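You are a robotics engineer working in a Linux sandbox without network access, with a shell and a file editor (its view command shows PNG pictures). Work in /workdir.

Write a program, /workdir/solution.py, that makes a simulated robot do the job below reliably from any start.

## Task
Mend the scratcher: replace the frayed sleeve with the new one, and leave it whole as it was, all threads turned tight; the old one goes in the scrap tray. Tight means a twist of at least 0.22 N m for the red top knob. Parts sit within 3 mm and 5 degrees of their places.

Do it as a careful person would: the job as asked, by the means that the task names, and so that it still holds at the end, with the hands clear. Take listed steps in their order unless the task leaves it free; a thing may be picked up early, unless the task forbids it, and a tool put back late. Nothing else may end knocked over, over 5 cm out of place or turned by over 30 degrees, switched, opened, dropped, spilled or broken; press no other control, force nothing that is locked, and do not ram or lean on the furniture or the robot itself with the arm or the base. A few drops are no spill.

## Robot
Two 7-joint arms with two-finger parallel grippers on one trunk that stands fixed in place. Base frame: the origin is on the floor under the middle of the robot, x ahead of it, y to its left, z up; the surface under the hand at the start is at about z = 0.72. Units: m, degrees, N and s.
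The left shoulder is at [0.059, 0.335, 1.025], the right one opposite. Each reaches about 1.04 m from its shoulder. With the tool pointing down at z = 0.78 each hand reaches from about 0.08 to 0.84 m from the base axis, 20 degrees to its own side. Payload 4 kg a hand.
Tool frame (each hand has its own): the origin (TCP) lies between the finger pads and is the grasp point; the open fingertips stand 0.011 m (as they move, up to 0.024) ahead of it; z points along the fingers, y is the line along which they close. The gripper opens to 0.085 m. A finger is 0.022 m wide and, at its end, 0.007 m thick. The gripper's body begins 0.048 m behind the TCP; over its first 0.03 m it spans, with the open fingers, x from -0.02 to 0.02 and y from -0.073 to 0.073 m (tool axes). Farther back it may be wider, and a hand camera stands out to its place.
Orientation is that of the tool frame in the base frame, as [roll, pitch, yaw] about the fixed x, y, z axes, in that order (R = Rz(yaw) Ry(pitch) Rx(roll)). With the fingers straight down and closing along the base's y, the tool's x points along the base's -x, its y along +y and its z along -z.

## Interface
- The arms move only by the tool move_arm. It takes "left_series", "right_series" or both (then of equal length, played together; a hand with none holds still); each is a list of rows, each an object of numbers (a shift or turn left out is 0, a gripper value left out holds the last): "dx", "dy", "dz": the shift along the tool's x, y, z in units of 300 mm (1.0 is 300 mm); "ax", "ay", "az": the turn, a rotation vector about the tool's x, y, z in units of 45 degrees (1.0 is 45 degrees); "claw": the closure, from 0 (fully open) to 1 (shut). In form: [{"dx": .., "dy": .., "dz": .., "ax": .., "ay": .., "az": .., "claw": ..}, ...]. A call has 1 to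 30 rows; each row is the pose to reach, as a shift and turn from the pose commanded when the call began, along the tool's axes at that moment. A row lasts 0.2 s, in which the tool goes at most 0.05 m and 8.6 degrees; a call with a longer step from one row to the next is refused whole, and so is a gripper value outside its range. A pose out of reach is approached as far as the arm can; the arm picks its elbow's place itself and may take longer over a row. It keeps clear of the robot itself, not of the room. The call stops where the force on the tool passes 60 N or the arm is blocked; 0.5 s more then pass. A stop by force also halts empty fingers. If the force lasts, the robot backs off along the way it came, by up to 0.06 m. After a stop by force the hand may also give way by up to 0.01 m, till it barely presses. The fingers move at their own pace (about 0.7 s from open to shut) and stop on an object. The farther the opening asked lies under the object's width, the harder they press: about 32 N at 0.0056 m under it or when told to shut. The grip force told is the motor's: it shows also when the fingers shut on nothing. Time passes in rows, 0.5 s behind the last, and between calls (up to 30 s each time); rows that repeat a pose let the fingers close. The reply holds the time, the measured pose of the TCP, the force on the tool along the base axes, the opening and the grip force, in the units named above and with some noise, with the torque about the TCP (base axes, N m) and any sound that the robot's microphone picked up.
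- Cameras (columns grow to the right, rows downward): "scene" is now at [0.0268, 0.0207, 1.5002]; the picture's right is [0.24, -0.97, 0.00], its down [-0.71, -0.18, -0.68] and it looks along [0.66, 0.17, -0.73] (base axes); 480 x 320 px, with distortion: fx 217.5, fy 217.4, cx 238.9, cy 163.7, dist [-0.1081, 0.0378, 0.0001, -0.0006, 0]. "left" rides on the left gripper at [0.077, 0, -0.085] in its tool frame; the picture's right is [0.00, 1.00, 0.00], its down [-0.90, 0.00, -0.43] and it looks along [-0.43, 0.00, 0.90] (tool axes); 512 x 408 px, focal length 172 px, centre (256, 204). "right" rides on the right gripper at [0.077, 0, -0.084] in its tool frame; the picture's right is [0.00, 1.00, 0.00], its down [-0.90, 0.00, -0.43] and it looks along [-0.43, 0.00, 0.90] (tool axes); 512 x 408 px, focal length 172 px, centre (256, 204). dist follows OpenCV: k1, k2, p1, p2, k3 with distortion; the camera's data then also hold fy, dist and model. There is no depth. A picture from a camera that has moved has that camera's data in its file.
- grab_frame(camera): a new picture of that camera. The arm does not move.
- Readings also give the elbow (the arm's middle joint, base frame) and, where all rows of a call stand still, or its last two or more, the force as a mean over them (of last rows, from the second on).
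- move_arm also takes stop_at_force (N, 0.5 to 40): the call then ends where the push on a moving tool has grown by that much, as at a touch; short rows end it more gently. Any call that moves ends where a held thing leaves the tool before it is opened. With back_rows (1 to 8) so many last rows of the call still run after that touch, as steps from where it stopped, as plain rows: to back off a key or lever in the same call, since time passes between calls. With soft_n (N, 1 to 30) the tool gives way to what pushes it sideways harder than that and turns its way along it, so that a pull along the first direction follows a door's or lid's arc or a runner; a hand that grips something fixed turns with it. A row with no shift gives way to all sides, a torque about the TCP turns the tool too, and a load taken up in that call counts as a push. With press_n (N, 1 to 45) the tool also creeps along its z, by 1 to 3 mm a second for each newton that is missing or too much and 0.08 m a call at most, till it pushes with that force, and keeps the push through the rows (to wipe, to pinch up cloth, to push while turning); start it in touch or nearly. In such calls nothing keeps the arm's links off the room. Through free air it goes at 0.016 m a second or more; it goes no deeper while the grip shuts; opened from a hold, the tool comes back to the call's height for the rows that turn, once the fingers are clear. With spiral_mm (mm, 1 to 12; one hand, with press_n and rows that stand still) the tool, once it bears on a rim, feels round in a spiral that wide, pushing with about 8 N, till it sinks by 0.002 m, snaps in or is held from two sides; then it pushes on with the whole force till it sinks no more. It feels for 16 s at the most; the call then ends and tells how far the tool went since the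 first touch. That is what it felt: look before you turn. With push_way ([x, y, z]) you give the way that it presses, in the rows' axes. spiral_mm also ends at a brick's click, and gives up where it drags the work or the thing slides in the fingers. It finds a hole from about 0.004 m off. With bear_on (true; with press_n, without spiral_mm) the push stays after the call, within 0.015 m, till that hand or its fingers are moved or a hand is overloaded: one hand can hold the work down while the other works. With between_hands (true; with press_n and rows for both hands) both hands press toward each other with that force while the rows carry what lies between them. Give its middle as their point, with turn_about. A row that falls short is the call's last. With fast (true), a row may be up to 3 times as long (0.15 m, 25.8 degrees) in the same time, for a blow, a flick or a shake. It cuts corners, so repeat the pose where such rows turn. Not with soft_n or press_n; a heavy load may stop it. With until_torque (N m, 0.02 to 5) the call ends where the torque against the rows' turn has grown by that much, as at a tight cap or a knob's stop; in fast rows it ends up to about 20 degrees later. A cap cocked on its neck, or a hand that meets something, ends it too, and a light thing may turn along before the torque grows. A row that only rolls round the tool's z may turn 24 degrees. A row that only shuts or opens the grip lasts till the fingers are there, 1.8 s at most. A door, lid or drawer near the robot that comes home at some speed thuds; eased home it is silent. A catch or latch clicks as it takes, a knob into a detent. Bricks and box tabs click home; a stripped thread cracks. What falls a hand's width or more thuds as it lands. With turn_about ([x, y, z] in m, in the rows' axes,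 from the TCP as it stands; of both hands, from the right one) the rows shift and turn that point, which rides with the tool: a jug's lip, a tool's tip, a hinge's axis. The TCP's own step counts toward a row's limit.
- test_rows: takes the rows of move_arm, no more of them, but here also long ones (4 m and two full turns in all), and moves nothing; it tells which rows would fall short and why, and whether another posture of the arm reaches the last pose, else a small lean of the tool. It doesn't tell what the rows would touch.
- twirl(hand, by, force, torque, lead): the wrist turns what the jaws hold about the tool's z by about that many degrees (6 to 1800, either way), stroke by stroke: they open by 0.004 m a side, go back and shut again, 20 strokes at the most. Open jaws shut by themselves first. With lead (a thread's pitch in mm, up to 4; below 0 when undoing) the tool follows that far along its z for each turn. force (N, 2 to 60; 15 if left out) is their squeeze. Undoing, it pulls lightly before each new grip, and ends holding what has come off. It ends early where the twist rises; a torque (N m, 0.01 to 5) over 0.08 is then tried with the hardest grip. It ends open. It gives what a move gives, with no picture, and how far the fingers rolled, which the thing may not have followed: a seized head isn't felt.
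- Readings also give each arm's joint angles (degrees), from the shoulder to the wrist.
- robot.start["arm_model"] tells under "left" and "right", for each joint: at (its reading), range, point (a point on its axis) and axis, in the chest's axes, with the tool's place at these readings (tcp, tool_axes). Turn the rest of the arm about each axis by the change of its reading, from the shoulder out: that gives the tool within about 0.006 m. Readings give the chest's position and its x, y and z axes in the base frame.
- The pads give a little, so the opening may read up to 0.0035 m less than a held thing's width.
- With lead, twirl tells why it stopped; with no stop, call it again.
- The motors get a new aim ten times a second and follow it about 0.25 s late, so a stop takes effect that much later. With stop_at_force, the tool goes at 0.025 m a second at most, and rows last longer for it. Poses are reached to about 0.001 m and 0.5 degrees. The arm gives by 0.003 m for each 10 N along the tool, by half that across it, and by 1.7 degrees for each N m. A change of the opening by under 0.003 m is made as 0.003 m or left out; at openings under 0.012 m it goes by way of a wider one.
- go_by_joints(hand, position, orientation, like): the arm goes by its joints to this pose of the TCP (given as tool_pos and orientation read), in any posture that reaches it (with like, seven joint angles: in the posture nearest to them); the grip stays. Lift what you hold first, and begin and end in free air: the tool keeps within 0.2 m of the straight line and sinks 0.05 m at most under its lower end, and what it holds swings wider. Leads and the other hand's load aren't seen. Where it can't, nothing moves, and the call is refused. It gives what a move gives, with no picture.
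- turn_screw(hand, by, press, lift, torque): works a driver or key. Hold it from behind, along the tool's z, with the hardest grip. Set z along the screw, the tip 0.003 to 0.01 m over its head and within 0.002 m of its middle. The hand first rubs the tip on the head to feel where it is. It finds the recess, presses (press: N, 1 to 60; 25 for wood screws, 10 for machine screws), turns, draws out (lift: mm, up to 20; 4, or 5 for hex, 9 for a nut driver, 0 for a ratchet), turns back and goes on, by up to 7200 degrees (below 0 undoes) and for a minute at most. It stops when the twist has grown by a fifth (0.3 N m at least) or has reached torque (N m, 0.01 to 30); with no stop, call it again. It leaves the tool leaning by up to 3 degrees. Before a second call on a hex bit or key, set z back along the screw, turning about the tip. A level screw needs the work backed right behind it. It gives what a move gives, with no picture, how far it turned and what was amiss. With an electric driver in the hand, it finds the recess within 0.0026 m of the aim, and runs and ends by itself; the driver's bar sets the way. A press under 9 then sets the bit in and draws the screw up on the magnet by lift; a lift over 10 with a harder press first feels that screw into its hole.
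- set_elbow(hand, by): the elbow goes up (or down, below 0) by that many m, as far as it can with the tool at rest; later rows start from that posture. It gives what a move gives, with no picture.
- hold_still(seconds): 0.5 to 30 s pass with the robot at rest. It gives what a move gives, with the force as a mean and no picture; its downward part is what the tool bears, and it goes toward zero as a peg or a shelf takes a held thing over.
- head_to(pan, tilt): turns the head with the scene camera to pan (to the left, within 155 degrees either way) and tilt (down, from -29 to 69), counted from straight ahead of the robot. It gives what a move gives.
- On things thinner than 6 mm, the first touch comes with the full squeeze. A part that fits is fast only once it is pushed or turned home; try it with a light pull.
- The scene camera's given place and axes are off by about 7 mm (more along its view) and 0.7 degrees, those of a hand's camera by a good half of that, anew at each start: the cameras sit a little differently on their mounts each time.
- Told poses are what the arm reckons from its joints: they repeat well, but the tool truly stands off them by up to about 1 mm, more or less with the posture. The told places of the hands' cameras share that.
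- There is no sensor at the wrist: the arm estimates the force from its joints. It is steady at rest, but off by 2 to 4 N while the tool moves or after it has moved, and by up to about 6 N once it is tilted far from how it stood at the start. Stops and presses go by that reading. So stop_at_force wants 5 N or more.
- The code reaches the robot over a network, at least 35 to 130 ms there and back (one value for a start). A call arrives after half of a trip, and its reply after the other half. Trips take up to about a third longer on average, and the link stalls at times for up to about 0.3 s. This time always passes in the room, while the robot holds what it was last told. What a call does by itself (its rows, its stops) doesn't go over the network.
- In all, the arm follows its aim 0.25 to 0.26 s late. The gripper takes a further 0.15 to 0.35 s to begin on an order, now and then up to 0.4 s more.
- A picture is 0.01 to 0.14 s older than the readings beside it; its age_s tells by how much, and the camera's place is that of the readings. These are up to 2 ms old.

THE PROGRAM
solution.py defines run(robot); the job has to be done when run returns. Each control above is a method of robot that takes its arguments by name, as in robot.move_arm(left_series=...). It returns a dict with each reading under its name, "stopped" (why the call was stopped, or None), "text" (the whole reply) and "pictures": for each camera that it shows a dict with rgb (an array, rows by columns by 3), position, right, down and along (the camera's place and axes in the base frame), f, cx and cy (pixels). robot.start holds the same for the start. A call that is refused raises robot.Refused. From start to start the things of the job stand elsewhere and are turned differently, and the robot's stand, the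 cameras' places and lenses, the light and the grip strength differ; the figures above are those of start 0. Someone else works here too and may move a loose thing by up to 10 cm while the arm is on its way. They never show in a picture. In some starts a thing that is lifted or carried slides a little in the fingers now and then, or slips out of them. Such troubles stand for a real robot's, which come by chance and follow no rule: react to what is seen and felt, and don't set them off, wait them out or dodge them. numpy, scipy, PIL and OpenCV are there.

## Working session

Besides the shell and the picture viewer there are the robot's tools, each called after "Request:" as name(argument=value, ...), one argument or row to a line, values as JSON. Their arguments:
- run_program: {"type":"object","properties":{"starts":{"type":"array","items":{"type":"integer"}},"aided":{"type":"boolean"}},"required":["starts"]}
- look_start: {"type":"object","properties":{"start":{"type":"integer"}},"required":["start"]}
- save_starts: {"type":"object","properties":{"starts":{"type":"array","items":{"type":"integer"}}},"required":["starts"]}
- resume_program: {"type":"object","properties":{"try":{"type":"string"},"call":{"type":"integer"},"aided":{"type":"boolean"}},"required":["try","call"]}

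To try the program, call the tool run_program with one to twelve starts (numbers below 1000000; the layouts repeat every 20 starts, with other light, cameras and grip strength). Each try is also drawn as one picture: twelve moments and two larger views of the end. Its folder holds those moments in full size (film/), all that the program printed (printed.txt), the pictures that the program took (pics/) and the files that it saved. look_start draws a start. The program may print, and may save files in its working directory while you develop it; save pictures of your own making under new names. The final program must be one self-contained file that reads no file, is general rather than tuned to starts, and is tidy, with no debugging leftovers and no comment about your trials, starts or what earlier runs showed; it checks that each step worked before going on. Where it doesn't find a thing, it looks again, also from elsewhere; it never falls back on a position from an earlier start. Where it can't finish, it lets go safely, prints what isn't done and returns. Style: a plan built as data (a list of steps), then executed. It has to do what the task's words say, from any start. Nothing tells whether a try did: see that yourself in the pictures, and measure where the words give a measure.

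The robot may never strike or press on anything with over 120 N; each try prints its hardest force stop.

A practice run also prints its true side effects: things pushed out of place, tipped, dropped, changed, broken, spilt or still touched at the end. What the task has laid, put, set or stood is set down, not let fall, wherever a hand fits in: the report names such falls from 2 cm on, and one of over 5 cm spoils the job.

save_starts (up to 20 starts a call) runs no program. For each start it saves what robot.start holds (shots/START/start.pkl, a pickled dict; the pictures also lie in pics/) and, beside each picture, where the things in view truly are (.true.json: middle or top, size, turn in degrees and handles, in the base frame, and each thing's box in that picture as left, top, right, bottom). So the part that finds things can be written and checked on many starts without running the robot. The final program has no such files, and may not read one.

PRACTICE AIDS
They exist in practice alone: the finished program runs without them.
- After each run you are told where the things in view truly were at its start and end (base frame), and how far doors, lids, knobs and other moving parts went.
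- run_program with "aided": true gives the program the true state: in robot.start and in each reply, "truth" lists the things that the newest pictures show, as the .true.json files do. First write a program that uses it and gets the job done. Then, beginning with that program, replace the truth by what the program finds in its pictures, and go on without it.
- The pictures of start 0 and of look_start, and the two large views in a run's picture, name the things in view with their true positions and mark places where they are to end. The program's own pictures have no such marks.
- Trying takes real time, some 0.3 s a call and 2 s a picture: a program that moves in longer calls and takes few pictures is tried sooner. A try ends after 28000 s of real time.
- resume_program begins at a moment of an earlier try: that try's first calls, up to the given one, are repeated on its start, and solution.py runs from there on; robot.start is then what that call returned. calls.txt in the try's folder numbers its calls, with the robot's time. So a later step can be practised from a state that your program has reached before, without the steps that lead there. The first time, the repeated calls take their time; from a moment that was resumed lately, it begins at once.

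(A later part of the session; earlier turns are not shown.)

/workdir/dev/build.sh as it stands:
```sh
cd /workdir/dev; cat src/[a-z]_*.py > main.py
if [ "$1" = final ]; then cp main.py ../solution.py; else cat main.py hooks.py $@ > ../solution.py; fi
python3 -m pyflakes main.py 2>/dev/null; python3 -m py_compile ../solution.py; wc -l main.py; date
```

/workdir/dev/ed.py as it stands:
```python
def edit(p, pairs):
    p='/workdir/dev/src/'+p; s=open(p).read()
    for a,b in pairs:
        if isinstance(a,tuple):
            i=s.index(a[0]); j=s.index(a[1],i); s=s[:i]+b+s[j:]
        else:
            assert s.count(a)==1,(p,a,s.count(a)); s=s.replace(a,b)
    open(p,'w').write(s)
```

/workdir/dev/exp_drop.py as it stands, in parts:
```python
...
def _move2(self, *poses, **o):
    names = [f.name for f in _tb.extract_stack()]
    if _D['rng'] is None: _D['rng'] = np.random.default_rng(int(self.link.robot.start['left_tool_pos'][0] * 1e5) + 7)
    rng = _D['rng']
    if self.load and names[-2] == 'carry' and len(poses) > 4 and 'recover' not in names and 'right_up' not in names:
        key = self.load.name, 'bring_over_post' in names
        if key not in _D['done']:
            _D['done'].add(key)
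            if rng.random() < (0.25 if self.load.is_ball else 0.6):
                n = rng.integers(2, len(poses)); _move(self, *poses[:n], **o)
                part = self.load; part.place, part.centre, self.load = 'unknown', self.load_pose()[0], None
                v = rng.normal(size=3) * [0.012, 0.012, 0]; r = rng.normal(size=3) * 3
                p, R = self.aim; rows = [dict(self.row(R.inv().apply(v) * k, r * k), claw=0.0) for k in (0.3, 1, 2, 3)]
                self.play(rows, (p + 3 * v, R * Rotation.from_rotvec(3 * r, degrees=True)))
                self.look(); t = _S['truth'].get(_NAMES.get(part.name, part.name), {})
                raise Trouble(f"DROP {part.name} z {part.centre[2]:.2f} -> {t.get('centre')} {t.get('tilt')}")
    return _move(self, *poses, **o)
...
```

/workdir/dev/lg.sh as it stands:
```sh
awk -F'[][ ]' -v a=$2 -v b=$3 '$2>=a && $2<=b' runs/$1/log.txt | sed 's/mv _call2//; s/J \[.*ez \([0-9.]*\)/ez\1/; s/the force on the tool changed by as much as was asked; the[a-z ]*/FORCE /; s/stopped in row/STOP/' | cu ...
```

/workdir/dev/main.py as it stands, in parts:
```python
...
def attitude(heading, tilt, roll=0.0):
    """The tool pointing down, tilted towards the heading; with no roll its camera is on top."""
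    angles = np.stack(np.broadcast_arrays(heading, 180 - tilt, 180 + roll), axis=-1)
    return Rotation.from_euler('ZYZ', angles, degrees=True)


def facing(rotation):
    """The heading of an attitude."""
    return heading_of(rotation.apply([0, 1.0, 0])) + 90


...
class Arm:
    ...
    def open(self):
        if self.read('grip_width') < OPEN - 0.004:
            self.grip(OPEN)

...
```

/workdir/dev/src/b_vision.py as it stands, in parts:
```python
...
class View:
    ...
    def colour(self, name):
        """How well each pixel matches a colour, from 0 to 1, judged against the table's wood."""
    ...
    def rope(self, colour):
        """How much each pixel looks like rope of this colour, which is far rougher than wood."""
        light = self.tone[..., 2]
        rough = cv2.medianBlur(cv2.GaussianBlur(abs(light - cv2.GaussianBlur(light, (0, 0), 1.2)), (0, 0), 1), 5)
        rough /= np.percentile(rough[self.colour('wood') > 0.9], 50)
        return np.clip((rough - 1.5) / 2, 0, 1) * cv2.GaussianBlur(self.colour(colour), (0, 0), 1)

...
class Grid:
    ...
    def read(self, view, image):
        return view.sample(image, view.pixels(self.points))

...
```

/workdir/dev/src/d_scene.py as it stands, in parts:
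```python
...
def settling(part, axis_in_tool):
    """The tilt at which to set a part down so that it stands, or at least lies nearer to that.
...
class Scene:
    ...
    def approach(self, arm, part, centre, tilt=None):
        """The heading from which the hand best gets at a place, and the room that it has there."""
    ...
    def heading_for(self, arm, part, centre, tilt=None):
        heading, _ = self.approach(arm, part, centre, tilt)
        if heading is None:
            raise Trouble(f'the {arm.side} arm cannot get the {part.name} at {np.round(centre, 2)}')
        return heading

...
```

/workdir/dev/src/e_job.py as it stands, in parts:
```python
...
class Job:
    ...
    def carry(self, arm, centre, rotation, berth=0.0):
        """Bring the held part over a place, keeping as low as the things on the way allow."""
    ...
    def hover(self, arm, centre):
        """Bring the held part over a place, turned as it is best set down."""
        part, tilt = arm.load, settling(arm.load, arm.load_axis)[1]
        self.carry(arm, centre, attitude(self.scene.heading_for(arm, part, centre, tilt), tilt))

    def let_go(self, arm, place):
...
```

```bash
cd /workdir && cat > /tmp/e4.py <<'EOF'
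exec(open('dev/ed.py').read())
edit('b_vision.py',[
("        return np.clip((rough - 1.5) / 2, 0, 1) * cv2.GaussianBlur(self.colour(colour), (0, 0), 1)",
"""        telling = {'blue': 1.0, 'brown': 0.35, 'beige': 0.0}[colour]  # how much the colour says by itself
        return np.clip((rough - 1.5) / 2, telling, 1) * cv2.GaussianBlur(self.colour(colour), (0, 0), 1)"""),
])
edit('e_job.py',[
("""        part, tilt = arm.load, settling(arm.load, arm.load_axis)[1]
        self.carry(arm, centre, attitude(self.scene.heading_for(arm, part, centre, tilt), tilt))
""","""        tilt = settling(arm.load, arm.load_axis)[1]
        heading, _ = self.scene.approach(arm, arm.load, centre, tilt)
        self.carry(arm, centre, attitude(facing(arm.aim[1]) if heading is None else heading, tilt))
"""),
])
EOF
python3 /tmp/e4.py; sh dev/lg.sh 026_start26 168 215 190 | grep -v NONE; grep -h "ways\|##   " runs/026_start{22,32,45,47}/log.txt | cut -c1-150
```

```text
[168 358s] ##   DROP frayed sleeve z 0.84 -> [0.694, 0.231, 0.748] 90
[169 363s]  mv _move2 l 13 [0.6445, 0.3151, 0.974] F [0.8, 0.4, -0.9] Tz -0.22 w 0.0852 0.1 ez1.33  
[170 363s]  see plate head (0.8 -5.2) 
[171 365s]  mv _move2 l 8 [0.5797, 0.4149, 0.9948] F [0.4, -0.1, 0.5] Tz -0.08 w 0.0852 0.0 ez1.35  
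[172 365s]  see find_lying frayed sleeve (-0.7 0.5 0.2) 0.44 lean 91/90 h 96
[173 370s]  mv _move2 l 9 [0.6537, 0.2815, 0.8602] F [0.4, 1.0, 0.2] Tz -0.16 w 0.0852 0.0 ez1.27  
[174 370s]  see find_lying frayed sleeve (-0.5 -2.5 -0.2) 0.53 lean 90/90 h 97
[175 370s]  ways frayed sleeve left 61 cost -0.09 (-1.7 14.4 5.5) tilt 25 swing -105 room 0.024 lean 90 at [0.693 0.228 0.748] 0.0s
[175 370s]  ways frayed sleeve right 0
[176 377s]  mv _move2 l 30 [0.6921, 0.2425, 0.9745] F [0.5, -0.3, 0.2] Tz -0.1 w 0.0852 0.1 ez1.26  
[177 385s]  mv _move2 l 18 [0.6915, 0.2426, 0.8035] F [0.1, 1.1, 0.4] Tz -0.05 w 0.0852 0.1 ez1.18  
[178 385s]  see find_lying frayed sleeve (-0.5 -0.8 -0.3) 0.37 lean 90/90 h 97
[179 386s]  mv grip l 1 [0.6915, 0.2425, 0.8036] F [0.1, 1.0, 0.4] Tz -0.05 w 0.0724 0.0 ez1.18  
[180 389s]  mv right_up l 6 [0.6917, 0.2445, 0.7531] F [1.1, -0.1, -0.9] Tz 0.0 w 0.0724 0.0 ez1.15  
[181 391s]  mv grip l 1 [0.6916, 0.2445, 0.7531] F [1.2, -0.1, -0.8] Tz -0.01 w 0.054 24.9 ez1.15  
[181 391s]  spot frayed sleeve left [0.58 0.23 0.76] 0.0s
[182 398s]  mv _move2 l 30 [0.592, 0.2361, 0.8272] F [0.0, 0.6, -0.9] Tz -0.16 w 0.054 24.8 ez1.24   load err (-0.2 0.4 1.0) tilt 169 est 10.8
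[183 400s]  mv _move2 l 4 [0.5777, 0.2348, 0.8218] F [-0.8, -0.5, -0.4] Tz 0.07 w 0.054 24.1 ez1.19   load err (0.2 1.0 2.4) tilt 177 est 0.5
[184 400s]  see load frayed sleeve True change (-0.3 -0.3 0.1) err (-0.1 0.7 2.5) lean 2.5 true 177
[185 401s]  mv _move2 l 1 [0.5782, 0.2349, 0.822] F [-0.7, -0.8, -2.0] Tz 0.08 w 0.054 23.3 ez1.2   load err (-0.8 0.3 2.5) tilt 179 est 0.6
[186 404s]  mv lower l 15 [0.5786, 0.234, 0.7755] F [-1.3, -0.3, -0.4] Tz 0.1 w 0.054 24.2 ez1.16 STOP 12 (left hand): FORCE (-0.4 0.4 2.0) tilt 180 est 0.6
[187 405s]  mv grip l 1 [0.5787, 0.2349, 0.7754] F [-1.4, -1.0, 0.2] Tz 0.14 w 0.0852 0.1 ez1.16  
[188 407s]  mv _move2 l 4 [0.5483, 0.2945, 0.7915] F [-0.8, -0.8, -1.0] Tz -0.08 w 0.0852 0.1 ez1.18  
[189 407s]  see find_standing frayed sleeve (-0.2 0.6 -0.0) 0.73 lean 0/180 h 0
[190 409s]  mv _move2 l 9 [0.5243, 0.3436, 0.974] F [0.2, -1.3, -0.1] Tz 0.08 w 0.0852 0.0 ez1.33  
[191 409s]  see find_standing frayed sleeve (-0.4 0.8 -0.0) 0.65 lean 0/180 h 0
[192 416s]  mv _move2 l 13 [0.5406, 0.3118, 0.859] F [-0.7, -0.5, -1.2] Tz 0.14 w 0.0852 0.0 ez1.25  
[193 416s]  see find_standing frayed sleeve (-0.0 0.6 -0.0) 0.72 lean 0/180 h 0
[194 419s]  mv _move2 l 8 [0.548, 0.2973, 0.8119] F [-1.3, 0.0, 2.8] Tz 0.01 w 0.0852 0.0 ez1.22 STOP 7 (left hand): FORCE 
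[194 419s] ##   the left arm did not get there: STOP 7 (left hand): FORCE 's line, as far along as the tool got
[195 426s]  mv _move2 l 17 [0.5491, 0.2971, 0.9734] F [-0.2, -0.9, 0.2] Tz 0.0 w 0.0852 0.0 ez1.34  
[196 426s]  see plate head (1.0 -5.2) 
[198 427s]  mv _move2 l 4 [0.5249, 0.3432, 0.9739] F [0.3, -1.6, 0.0] Tz 0.02 w 0.0852 0.1 ez1.34  
[199 427s]  see find_standing frayed sleeve (-0.8 -0.8 -0.0) 0.68 lean 0/180 h 0
[200 433s]  mv _move2 l 7 [0.5974, 0.445, 0.9735] F [-1.4, -0.6, -0.5] Tz 0.21 w 0.0852 0.0 ez1.13  
[201 433s]  see find_standing frayed sleeve (-0.2 -0.7 0.0) 0.71 lean 0/180 h 0
[202 438s]  mv _move2 l 13 [0.5906, 0.4094, 0.8588] F [-0.3, -0.4, -0.5] Tz 0.05 w 0.0852 0.1 ez1.1  
[203 438s]  see find_standing frayed sleeve (0.1 -1.2 0.0) 0.77 lean 0/180 h 0
[204 442s]  mv _move2 l 8 [0.5864, 0.3862, 0.7883] F [-2.0, -1.5, -1.0] Tz 0.31 w 0.0852 0.0 ez1.06  
[205 442s]  see find_standing frayed sleeve (0.1 -1.3 0.1) 0.79 lean 0/180 h 0
[206 445s]  mv _move2 l 7 [0.5746, 0.3196, 0.7739] F [0.3, -0.6, -0.5] Tz -0.11 w 0.0852 0.1 ez1.08  
[207 445s]  see find_standing frayed sleeve (0.3 -1.2 0.3) 0.66 lean 0/180 h 0
[208 447s]  mv grip l 1 [0.5748, 0.3197, 0.7741] F [0.3, -0.7, -0.5] Tz -0.1 w 0.0549 24.1 ez1.08  
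[209 450s]  mv _move2 l 11 [0.681, 0.4075, 0.8507] F [0.6, 0.0, 0.1] Tz -0.1 w 0.0549 24.1 ez1.14   load err (0.8 -0.4 -0.1) tilt 180 est 0.0
[211 451s]  mv _move2 l 1 [0.6802, 0.4035, 0.8501] F [0.5, 0.4, 0.1] Tz -0.04 w 0.0549 24.5 ez1.14   load err (0.0 -0.4 0.3) tilt 180 est 0.0
[212 451s]  see load frayed sleeve True change (-0.5 0.0 -0.1) err (-0.5 -0.4 0.2) lean 0.0 true 180
[213 452s]  mv _move2 l 1 [0.6803, 0.4036, 0.8501] F [0.6, 0.4, -0.1] Tz -0.03 w 0.0549 23.8 ez1.14   load err (-0.4 -0.3 0.2) tilt 180 est 0.0
[214 456s]  mv lower l 20 [0.681, 0.4039, 0.7778] F [-0.5, 0.2, 1.2] Tz 0.0 w 0.0549 23.7 ez1.06 STOP 17 (left hand): FORCE (0.3 -1.0 -0.1) tilt 180 est 0.0
[215 458s]  mv grip l 1 [0.681, 0.4039, 0.7778] F [-0.3, 0.2, 0.8] Tz 0.0 w 0.0848 0.0 ez1.06  
[86 210s] ##   DROP red knob z 0.78 -> [0.757, -0.291, 0.74] 0
[98 234s]  ways red knob left 1 cost 2.53 (-4.6 8.0 7.7) tilt 50 swing 18 room -0.009 lean 0 at [ 0.758 -0.289  0.735] 0.0s
[98 234s]  ways red knob right 53 cost -0.16 (-9.2 -5.3 5.6) tilt 62 swing 27 room 0.117 lean 0 at [ 0.758 -0.289  0.735] 0.0s
[123 280s] ##   DROP blue sleeve z 0.81 -> [0.628, -0.225, 0.748] 90
[129 292s]  ways blue sleeve left 15 cost 0.31 (-11.8 19.4 9.0) tilt 50 swing 15 room 0.005 lean 90 at [ 0.629 -0.224  0.747] 0.0s
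[129 292s]  ways blue sleeve right 67 cost -0.14 (7.5 -12.4 5.4) tilt 25 swing -68 room 0.024 lean 90 at [ 0.629 -0.224  0.747] 0.0s
[156 352s] ##   DROP wooden collar z 0.77 -> [0.481, -0.157, 0.727] 0
[228 491s] ##   DROP wooden collar z 0.94 -> [0.467, -0.167, 0.729] 3
[271 558s] ##   the blue sleeve slipped out of the right hand
[278 572s]  ways blue sleeve left 11 cost -0.08 (-7.0 15.8 2.8) tilt 62 swing 17 room 0.022 lean 90 at [ 0.606 -0.312  0.748] 0.0s
[278 572s]  ways blue sleeve right 71 cost -0.16 (-5.9 13.3 5.4) tilt 25 swing 110 room 0.038 lean 90 at [ 0.606 -0.312  0.748] 0.0s
[105 236s] ##   DROP blue sleeve z 0.98 -> [0.412, -0.187, 0.77] 90
[110 242s]  ways blue sleeve left 10 cost 0.06 (9.3 -8.4 5.9) tilt 5 swing -14 room 0.015 lean 90 at [ 0.411 -0.189  0.77 ] 0.0s
[110 242s]  ways blue sleeve right 33 cost -0.10 (10.8 -9.7 5.4) tilt 25 swing -63 room 0.013 lean 90 at [ 0.411 -0.189  0.77 ] 0.0s
[118 271s] ##   the blue sleeve slipped out of the right hand
[125 285s]  ways blue sleeve left 0
[125 285s]  ways blue sleeve right 66 cost -0.16 (5.9 13.3 5.5) tilt 25 swing 71 room 0.119 lean 90 at [ 0.662 -0.405  0.748] 0.0s
[152 341s] ##   DROP wooden collar z 0.77 -> [0.393, 0.028, 0.727] 0
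[175 398s] ##   DROP frayed sleeve z 0.84 -> [0.426, 0.142, 0.748] 90
[182 411s]  ways frayed sleeve left 66 cost -0.17 (-1.3 -14.5 5.4) tilt 25 swing 65 room 0.045 lean 90 at [0.427 0.142 0.748] 0.0s
[182 411s]  ways frayed sleeve right 33 cost -0.05 (1.1 12.5 6.0) tilt 5 swing 32 room 0.059 lean 90 at [0.427 0.142 0.748] 0.0s
[232 510s] ##   DROP new sleeve z 0.97 -> [0.364, -0.359, 0.777] 161
[304 644s] ##   DROP blue sleeve z 0.81 -> [0.525, -0.408, 0.748] 90
[310 656s]  ways blue sleeve left 0
[310 656s]  ways blue sleeve right 66 cost -0.20 (5.5 13.4 5.5) tilt 25 swing 75 room 0.109 lean 90 at [ 0.524 -0.41   0.748] 0.0s
[368 762s] ##   the red knob slipped out of the right hand
[136 303s] ##   DROP frayed sleeve z 0.97 -> [0.639, -0.033, 0.781] 0
[142 311s]  ways frayed sleeve left 40 cost -0.17 (0.0 0.0 15.0) tilt 62 swing 28 room 0.021 lean 0 at [ 0.639 -0.033  0.781] 0.0s
[142 311s]  ways frayed sleeve right 38 cost -0.14 (0.0 0.0 15.0) tilt 25 swing 92 room 0.023 lean 0 at [ 0.639 -0.033  0.781] 0.1s
[191 396s] ##   DROP new sleeve z 0.81 -> [0.567, -0.249, 0.759] 0
[291 564s] ##   DROP red knob z 0.87 -> [0.41, -0.065, 0.74] 0
[86 212s] ##   move_arm was refused: row 3 steps farther than a row can; nothing moved
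[99 235s]  ways red knob left 97 cost 1.86 (-6.1 3.2 9.8) tilt 35 swing 21 room 0.018 lean 152 at [0.688 0.259 0.743] 0.1s
[99 235s]  ways red knob right 7 cost 2.58 (-5.8 -3.7 9.8) tilt 35 swing -11 room 0.008 lean 152 at [0.688 0.259 0.743] 0.0s
[119 276s]  ways red knob left 102 cost 0.75 (3.4 -3.7 10.9) tilt 25 swing 38 room 0.016 lean 125 at [0.452 0.276 0.743] 0.1s
[119 276s]  ways red knob right 32 cost 0.85 (-2.8 -8.8 7.7) tilt 50 swing 15 room 0.018 lean 125 at [0.452 0.276 0.743] 0.0s
[139 319s]  ways red knob left 105 cost -0.18 (-4.0 -1.1 11.3) tilt 20 swing -26 room 0.028 lean 49 at [0.459 0.26  0.743] 0.1s
[139 319s]  ways red knob right 32 cost -0.11 (-6.6 -1.8 9.8) tilt 35 swing -42 room 0.028 lean 49 at [0.459 0.26  0.743] 0.0s
[183 407s] ##   DROP wooden collar z 0.77 -> [0.369, 0.152, 0.727] 0
[205 455s] ##   DROP frayed sleeve z 0.81 -> [0.535, 0.239, 0.759] 0
[251 552s] ##   DROP new sleeve z 0.81 -> [0.649, -0.073, 0.748] 90
[260 577s]  ways new sleeve left 0
[260 577s]  ways new sleeve right 27 cost -0.15 (-12.6 -11.9 2.9) tilt 62 swing 20 room 0.025 lean 90 at [ 0.651 -0.073  0.748] 0.0s
[264 592s] ##   the new sleeve is not where it was
[270 610s]  ways new sleeve left 0
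[270 610s]  ways new sleeve right 27 cost -0.14 (-12.7 -11.7 2.8) tilt 62 swing 19 room 0.024 lean 90 at [ 0.649 -0.073  0.748] 0.0s
[348 762s] ##   DROP blue sleeve z 0.98 -> [0.549, 0.071, 0.784] 173
[353 768s]  ways blue sleeve left 66 cost -0.18 (0.0 0.0 15.0) tilt 5 swing -13 room 0.015 lean 0 at [0.552 0.068 0.781] 0.1s
[353 768s]  ways blue sleeve right 38 cost -0.15 (0.0 0.0 15.0) tilt 5 swing -24 room 0.031 lean 0 at [0.552 0.068 0.781] 0.1s
[413 876s] ##   DROP red knob z 0.87 -> [0.096, 0.291, 0.03] 69
[469 969s] ##   the red knob is nowhere to be seen
[525 1063s] ##   the red knob is nowhere to be seen
[582 1160s] ##   the red knob is nowhere to be seen
[638 1252s] ##   the red knob is nowhere to be seen
```

```bash
cd /workdir && sed -i 's/r = rng.normal(size=3) \* 3$/r = np.clip(rng.normal(size=3) * 3, -4.5, 4.5)/; s/v = rng.normal(size=3) \* \[0.012, 0.012, 0\]/v = rng.normal(size=3) * [0.008, 0.008, 0]/' dev/exp_drop.py && sh dev/build.sh exp_drop.py && rm -rf runs/00[2-9]_* runs/01[0-7]_* && du -sh runs
```

```text
1754 main.py
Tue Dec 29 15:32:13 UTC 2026
4.3G	runs
```

Request:
run_program(
  starts=[20,24,33,41,48,49,50,51,54,55],
  aided=true,
)

```text
start 20: the program ran to its end; ended at 790 s after 394 calls; force stops 0; side effects: none; picture: runs/027_start20/film.png
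truly, at the start (base frame, m): scratcher base middle [0.654, 0.107, 0.822], turned -96.0 degrees; new sleeve middle [0.711, -0.093, 0.759], turned 14.0 degrees; wooden collar middle [0.654, 0.107, 0.827], turned -96.0 degrees; blue sleeve middle [0.654, 0.107, 0.873], turned -96.0 degrees; red top knob middle [0.654, 0.107, 0.932], turned -96.0 degrees; frayed sleeve middle [0.654, 0.107, 0.781], turned -96.0 degrees; claw scrap top [0.64, 0.46, 0.724], turned -90.0 degrees
truly, at the end (base frame, m): scratcher base middle [0.655, 0.107, 0.822], turned -97.0 degrees; new sleeve middle [0.656, 0.107, 0.781], turned 31.0 degrees; wooden collar middle [0.656, 0.107, 0.827], turned -93.0 degrees; blue sleeve middle [0.655, 0.107, 0.873], turned 162.0 degrees; red top knob middle [0.655, 0.107, 0.932], turned -22.0 degrees; frayed sleeve middle [0.632, 0.458, 0.763], turned -80.0 degrees; claw scrap top [0.64, 0.468, 0.724], turned -93.0 degrees; scrap tray middle [0.64, 0.468, 0.737], turned -93.0 degrees
[98]   DROP blue sleeve z 0.96 -> [0.582, 0.117, 0.781] 0
[149]   DROP frayed sleeve z 0.84 -> [0.539, 0.345, 0.748] 90
[173]   the left arm did not get there: stopped in row 7 (left hand): the force on the tool changed by as much as was asked; the commanded pose now lies on the row's line, as far along as the tool got
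[263]   DROP blue sleeve z 0.97 -> [0.601, 0.122, 0.781] 0
[394] The scratcher is mended.

start 24: the program ran to its end; ended at 809 s after 411 calls; force stops 0; side effects: none; picture: runs/027_start24/film.png
truly, at the start (base frame, m): scratcher base middle [0.535, -0.084, 0.822], turned -69.0 degrees; new sleeve middle [0.682, -0.448, 0.759], turned -54.0 degrees; wooden collar middle [0.535, -0.084, 0.827], turned -69.0 degrees; blue sleeve middle [0.535, -0.084, 0.873], turned -69.0 degrees; red top knob middle [0.535, -0.084, 0.932], turned -69.0 degrees; frayed sleeve middle [0.535, -0.084, 0.781], turned -69.0 degrees; claw scrap top [0.64, 0.36, 0.724], turned -90.0 degrees
truly, at the end (base frame, m): scratcher base middle [0.535, -0.084, 0.822], turned -69.0 degrees; new sleeve middle [0.535, -0.084, 0.781], turned 26.0 degrees; wooden collar middle [0.535, -0.084, 0.827], turned 30.0 degrees; blue sleeve middle [0.535, -0.085, 0.873], turned -69.0 degrees; red top knob middle [0.535, -0.084, 0.932], turned -32.0 degrees; frayed sleeve middle [0.635, 0.358, 0.763], turned -30.0 degrees; claw scrap top [0.64, 0.36, 0.724], turned -90.0 degrees; scrap tray middle [0.64, 0.36, 0.737], turned -90.0 degrees
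[102]   DROP blue sleeve z 0.90 -> [0.521, -0.156, 0.781] 0
[135]   DROP wooden collar z 0.80 -> [0.434, -0.165, 0.741] 34
[195]   DROP new sleeve z 0.98 -> [0.516, -0.321, 0.759] 180
[253]   DROP wooden collar z 0.94 -> [0.459, -0.114, 0.749] 0
[411] The scratcher is mended.

start 33: the program ran to its end; ended at 1267 s after 614 calls; force stops 0; side effects: none; picture: runs/027_start33/film.png
truly, at the start (base frame, m): scratcher base middle [0.419, -0.061, 0.822], turned -87.0 degrees; new sleeve middle [0.459, -0.343, 0.759], turned -14.0 degrees; wooden collar middle [0.419, -0.061, 0.827], turned -87.0 degrees; blue sleeve middle [0.419, -0.061, 0.873], turned -87.0 degrees; red top knob middle [0.419, -0.061, 0.932], turned -87.0 degrees; frayed sleeve middle [0.419, -0.061, 0.781], turned -87.0 degrees; claw scrap top [0.49, 0.36, 0.724], turned -90.0 degrees; leaflet middle [0.702, 0.293, 0.853], turned -83.0 degrees
truly, at the end (base frame, m): scratcher base middle [0.418, -0.061, 0.822], turned -87.0 degrees; new sleeve middle [0.419, -0.061, 0.781], turned 4.0 degrees; wooden collar middle [0.418, -0.06, 0.827], turned 145.0 degrees; blue sleeve middle [0.419, -0.06, 0.873], turned 124.0 degrees; red top knob middle [0.418, -0.061, 0.932], turned -12.0 degrees; frayed sleeve middle [0.491, 0.355, 0.763], turned -130.0 degrees; claw scrap top [0.49, 0.362, 0.724], turned -90.0 degrees; scrap tray middle [0.49, 0.362, 0.737], turned -90.0 degrees; leaflet middle [0.702, 0.293, 0.853], turned -83.0 degrees
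[106]   DROP blue sleeve z 0.81 -> [0.595, 0.023, 0.748] 90
[140]   DROP wooden collar z 0.83 -> [0.51, -0.037, 0.749] 0
[175]   DROP frayed sleeve z 0.84 -> [0.465, 0.178, 0.748] 90
[233]   the new sleeve slipped out of the right hand
[280]   DROP wooden collar z 0.94 -> [0.562, -0.069, 0.727] 0
[339]   DROP blue sleeve z 0.97 -> [0.399, -0.001, 0.77] 90
[406]   DROP red knob z 0.78 -> [0.433, -0.196, 0.74] 150
[500]   the knob does not find the stud
[614] The scratcher is mended.

start 41: the program ran to its end; ended at 762 s after 390 calls; force stops 0; side effects: none; picture: runs/027_start41/film.png
truly, at the start (base frame, m): scratcher base middle [0.586, -0.154, 0.822], turned -93.0 degrees; new sleeve middle [0.77, -0.335, 0.759], turned -7.0 degrees; wooden collar middle [0.586, -0.154, 0.827], turned -93.0 degrees; blue sleeve middle [0.586, -0.154, 0.873], turned -93.0 degrees; red top knob middle [0.586, -0.154, 0.932], turned -93.0 degrees; frayed sleeve middle [0.586, -0.154, 0.781], turned -93.0 degrees; claw scrap top [0.59, 0.31, 0.724], turned -90.0 degrees
truly, at the end (base frame, m): scratcher base middle [0.586, -0.154, 0.822], turned -94.0 degrees; new sleeve middle [0.585, -0.155, 0.781], turned 73.0 degrees; wooden collar middle [0.585, -0.154, 0.827], turned 54.0 degrees; blue sleeve middle [0.586, -0.155, 0.873], turned 56.0 degrees; red top knob middle [0.586, -0.154, 0.932], turned -58.0 degrees; frayed sleeve middle [0.569, 0.309, 0.763], turned 27.0 degrees; claw scrap top [0.59, 0.31, 0.724], turned -90.0 degrees; scrap tray middle [0.59, 0.31, 0.737], turned -90.0 degrees
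[117]   DROP wooden collar z 0.94 -> [0.689, -0.522, 0.728] 1
[143]   DROP frayed sleeve z 0.81 -> [0.589, -0.093, 0.781] 0
[202]   DROP new sleeve z 0.81 -> [0.742, -0.299, 0.759] 0
[271]   DROP blue sleeve z 0.93 -> [0.574, 0.093, 0.763] 180
[390] The scratcher is mended.

start 48: the program ran to its end; ended at 856 s after 425 calls; force stops 0; side effects: none; picture: runs/027_start48/film.png
truly, at the start (base frame, m): scratcher base middle [0.487, -0.046, 0.822], turned -134.0 degrees; new sleeve middle [0.44, -0.286, 0.759], turned -7.0 degrees; wooden collar middle [0.487, -0.046, 0.827], turned -134.0 degrees; blue sleeve middle [0.487, -0.046, 0.873], turned -134.0 degrees; red top knob middle [0.487, -0.046, 0.932], turned -134.0 degrees; frayed sleeve middle [0.487, -0.046, 0.781], turned -134.0 degrees; claw scrap top [0.54, 0.36, 0.724], turned -90.0 degrees
truly, at the end (base frame, m): scratcher base middle [0.488, -0.048, 0.822], turned -134.0 degrees; new sleeve middle [0.488, -0.048, 0.781], turned -29.0 degrees; wooden collar middle [0.488, -0.048, 0.827], turned -115.0 degrees; blue sleeve middle [0.488, -0.047, 0.873], turned -138.0 degrees; red top knob middle [0.488, -0.048, 0.932], turned -103.0 degrees; frayed sleeve middle [0.533, 0.35, 0.763], turned 94.0 degrees; scrap tray middle [0.54, 0.36, 0.737], turned -90.0 degrees; leaflet middle [0.747, 0.346, 0.853], turned -84.0 degrees
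[141]   DROP frayed sleeve z 0.81 -> [0.52, 0.14, 0.748] 90
[200]   DROP new sleeve z 0.98 -> [0.373, -0.338, 0.759] 180
[245]   DROP wooden collar z 0.92 -> [0.549, 0.093, 0.727] 0
[334]   the red knob slipped out of the right hand
[425] The scratcher is mended.

start 49: the program ran to its end; ended at 1029 s after 472 calls; force stops 0; side effects: none; picture: runs/027_start49/film.png
truly, at the start (base frame, m): scratcher base middle [0.596, 0.137, 0.822], turned -55.0 degrees; new sleeve middle [0.628, -0.206, 0.759], turned 15.0 degrees; wooden collar middle [0.596, 0.137, 0.827], turned -55.0 degrees; blue sleeve middle [0.596, 0.137, 0.873], turned -55.0 degrees; red top knob middle [0.596, 0.137, 0.932], turned -55.0 degrees; frayed sleeve middle [0.596, 0.137, 0.781], turned -55.0 degrees; claw scrap top [0.64, 0.41, 0.724], turned -90.0 degrees
truly, at the end (base frame, m): scratcher base middle [0.596, 0.137, 0.822], turned -55.0 degrees; new sleeve middle [0.596, 0.137, 0.781], turned 62.0 degrees; wooden collar middle [0.595, 0.137, 0.827], turned -54.0 degrees; blue sleeve middle [0.521, -0.153, 0.759], turned -54.0 degrees; red top knob middle [0.46, 0.309, 0.74], turned -6.0 degrees; frayed sleeve middle [0.632, 0.405, 0.763], turned -27.0 degrees; scrap tray middle [0.64, 0.41, 0.737], turned -90.0 degrees
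[81]   DROP red knob z 0.93 -> [0.693, 0.242, 0.743] 112
[121]   the red knob slipped out of the left hand
[254]   the right arm did not get there: stopped in row 7 (right hand): the force on the tool changed by as much as was asked; the commanded pose now lies on the row's line, as far along as the tool got
[274]   DROP new sleeve z 0.97 -> [0.593, 0.077, 0.77] 90
[363]   DROP blue sleeve z 0.97 -> [0.517, -0.043, 0.748] 90
[399]   the blue sleeve slipped out of the left hand
[413]   the blue sleeve slipped out of the right hand
[446]   the blue sleeve slipped out of the right hand
[467]   the blue sleeve slipped out of the right hand
[472] Not done: put the blue sleeve back; screw the knob on tight; take the hands away.

start 50: the program ran to its end; ended at 621 s after 302 calls; force stops 0; side effects: none; picture: runs/027_start50/film.png
truly, at the start (base frame, m): scratcher base middle [0.618, 0.13, 0.822], turned -109.0 degrees; new sleeve middle [0.695, -0.126, 0.759], turned 23.0 degrees; wooden collar middle [0.618, 0.13, 0.827], turned -109.0 degrees; blue sleeve middle [0.618, 0.13, 0.873], turned -109.0 degrees; red top knob middle [0.618, 0.13, 0.932], turned -109.0 degrees; frayed sleeve middle [0.618, 0.13, 0.781], turned -109.0 degrees; claw scrap top [0.69, 0.41, 0.724], turned -90.0 degrees
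truly, at the end (base frame, m): scratcher base middle [0.618, 0.129, 0.822], turned -110.0 degrees; new sleeve middle [0.619, 0.129, 0.781], turned 41.0 degrees; wooden collar middle [0.619, 0.13, 0.827], turned -111.0 degrees; blue sleeve middle [0.618, 0.129, 0.873], turned -111.0 degrees; red top knob middle [0.618, 0.129, 0.932], turned -37.0 degrees; frayed sleeve middle [0.716, 0.365, 0.765], turned -97.0 degrees; claw scrap top [0.692, 0.407, 0.724], turned -89.0 degrees; scrap tray middle [0.692, 0.407, 0.737], turned -89.0 degrees
[136]   DROP frayed sleeve z 0.84 -> [0.716, 0.365, 0.765] 64
[302] The scratcher is mended.

start 51: the program ran to its end; ended at 937 s after 448 calls; force stops 0; side effects: none; picture: runs/027_start51/film.png
truly, at the start (base frame, m): scratcher base middle [0.568, -0.001, 0.822], turned -112.0 degrees; new sleeve middle [0.515, -0.267, 0.759], turned -67.0 degrees; wooden collar middle [0.568, -0.001, 0.827], turned -112.0 degrees; blue sleeve middle [0.568, -0.001, 0.873], turned -112.0 degrees; red top knob middle [0.568, -0.001, 0.932], turned -112.0 degrees; frayed sleeve middle [0.568, -0.001, 0.781], turned -112.0 degrees; claw scrap top [0.59, 0.36, 0.724], turned -90.0 degrees
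truly, at the end (base frame, m): scratcher base middle [0.568, -0.001, 0.822], turned -112.0 degrees; new sleeve middle [0.569, -0.002, 0.781], turned -60.0 degrees; wooden collar middle [0.568, -0.001, 0.827], turned 2.0 degrees; blue sleeve middle [0.568, -0.002, 0.873], turned -178.0 degrees; red top knob middle [0.506, -0.223, 0.74], turned 144.0 degrees; frayed sleeve middle [0.622, 0.34, 0.751], turned -180.0 degrees; claw scrap top [0.591, 0.352, 0.724], turned -90.0 degrees; scrap tray middle [0.591, 0.352, 0.737], turned -90.0 degrees
[85]   DROP red knob z 0.87 -> [0.528, -0.203, 0.74] 0
[109]   DROP blue sleeve z 0.81 -> [0.656, -0.203, 0.748] 90
[137]   the wooden collar slipped out of the right hand
[156]   DROP wooden collar z 0.94 -> [0.514, -0.037, 0.749] 180
[191]   DROP frayed sleeve z 0.84 -> [0.568, -0.001, 0.781] 0
[237]   the wooden collar slipped out of the right hand
[312]   the red knob slipped out of the right hand
[332]   the red knob slipped out of the right hand
[347]   the right arm did not get there: the pose is out of reach
[359]   the right arm did not get there: the pose is out of reach
[431]   the knob does not find the stud
[448] Not done: screw the knob on tight; take the hands away.

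start 54: the program ran to its end; ended at 876 s after 436 calls; force stops 0; side effects: none; picture: runs/027_start54/film.png
truly, at the start (base frame, m): scratcher base middle [0.522, 0.073, 0.822], turned -101.0 degrees; new sleeve middle [0.631, -0.199, 0.759], turned -71.0 degrees; wooden collar middle [0.522, 0.073, 0.827], turned -101.0 degrees; blue sleeve middle [0.522, 0.073, 0.873], turned -101.0 degrees; red top knob middle [0.522, 0.073, 0.932], turned -101.0 degrees; frayed sleeve middle [0.522, 0.073, 0.781], turned -101.0 degrees; claw scrap top [0.59, 0.41, 0.724], turned -90.0 degrees
truly, at the end (base frame, m): scratcher base middle [0.522, 0.074, 0.822], turned -101.0 degrees; new sleeve middle [0.521, 0.074, 0.781], turned -70.0 degrees; wooden collar middle [0.522, 0.074, 0.827], turned -176.0 degrees; blue sleeve middle [0.522, 0.074, 0.873], turned -156.0 degrees; red top knob middle [0.522, 0.074, 0.932], turned -70.0 degrees; frayed sleeve middle [0.587, 0.398, 0.763], turned 179.0 degrees; claw scrap top [0.59, 0.41, 0.724], turned -90.0 degrees; scrap tray middle [0.59, 0.41, 0.737], turned -90.0 degrees
[88]   DROP red knob z 0.95 -> [0.728, 0.183, 0.741] 4
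[125]   DROP blue sleeve z 0.81 -> [0.505, 0.238, 0.748] 90
[176]   DROP frayed sleeve z 0.81 -> [0.556, 0.216, 0.759] 109
[234]   DROP new sleeve z 0.81 -> [0.629, -0.196, 0.759] 0
[280]   DROP wooden collar z 0.94 -> [0.578, 0.053, 0.749] 180
[436] The scratcher is mended.

start 55: the program ran to its end; ended at 1019 s after 535 calls; force stops 0; side effects: claw blue on the floor; picture: runs/027_start55/film.png
truly, at the start (base frame, m): scratcher base middle [0.529, -0.207, 0.822], turned -120.0 degrees; new sleeve middle [0.647, -0.495, 0.759], turned 70.0 degrees; wooden collar middle [0.529, -0.207, 0.827], turned -120.0 degrees; blue sleeve middle [0.529, -0.207, 0.873], turned -120.0 degrees; red top knob middle [0.529, -0.207, 0.932], turned -120.0 degrees; frayed sleeve middle [0.529, -0.207, 0.781], turned -120.0 degrees; claw scrap top [0.64, 0.26, 0.724], turned -90.0 degrees
truly, at the end (base frame, m): scratcher base middle [0.53, -0.208, 0.822], turned -119.0 degrees; new sleeve middle [0.529, -0.209, 0.781], turned 114.0 degrees; wooden collar middle [0.529, -0.209, 0.827], turned -103.0 degrees; blue sleeve middle [0.396, -0.046, 0.028], turned -96.0 degrees; red top knob middle [0.598, -0.034, 0.74], turned -120.0 degrees; frayed sleeve middle [0.64, 0.256, 0.763], turned 52.0 degrees; claw scrap top [0.64, 0.26, 0.724], turned -90.0 degrees; scrap tray middle [0.64, 0.26, 0.737], turned -90.0 degrees
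[96]   DROP blue sleeve z 0.93 -> [0.613, -0.181, 0.781] 0
[130]   DROP wooden collar z 0.77 -> [0.518, -0.391, 0.727] 0
[152]   DROP frayed sleeve z 0.81 -> [0.637, 0.008, 0.748] 90
[245]   DROP wooden collar z 0.94 -> [0.514, -0.311, 0.749] 0
[303]   DROP blue sleeve z 0.97 -> [0.335, -0.038, 0.748] 89
[361]   the blue sleeve is nowhere to be seen
[419]   the blue sleeve is nowhere to be seen
[476]   the blue sleeve is nowhere to be seen
[533]   the blue sleeve is nowhere to be seen
[535] Not done: put the blue sleeve back; screw the knob on tight; take the hands away.
```

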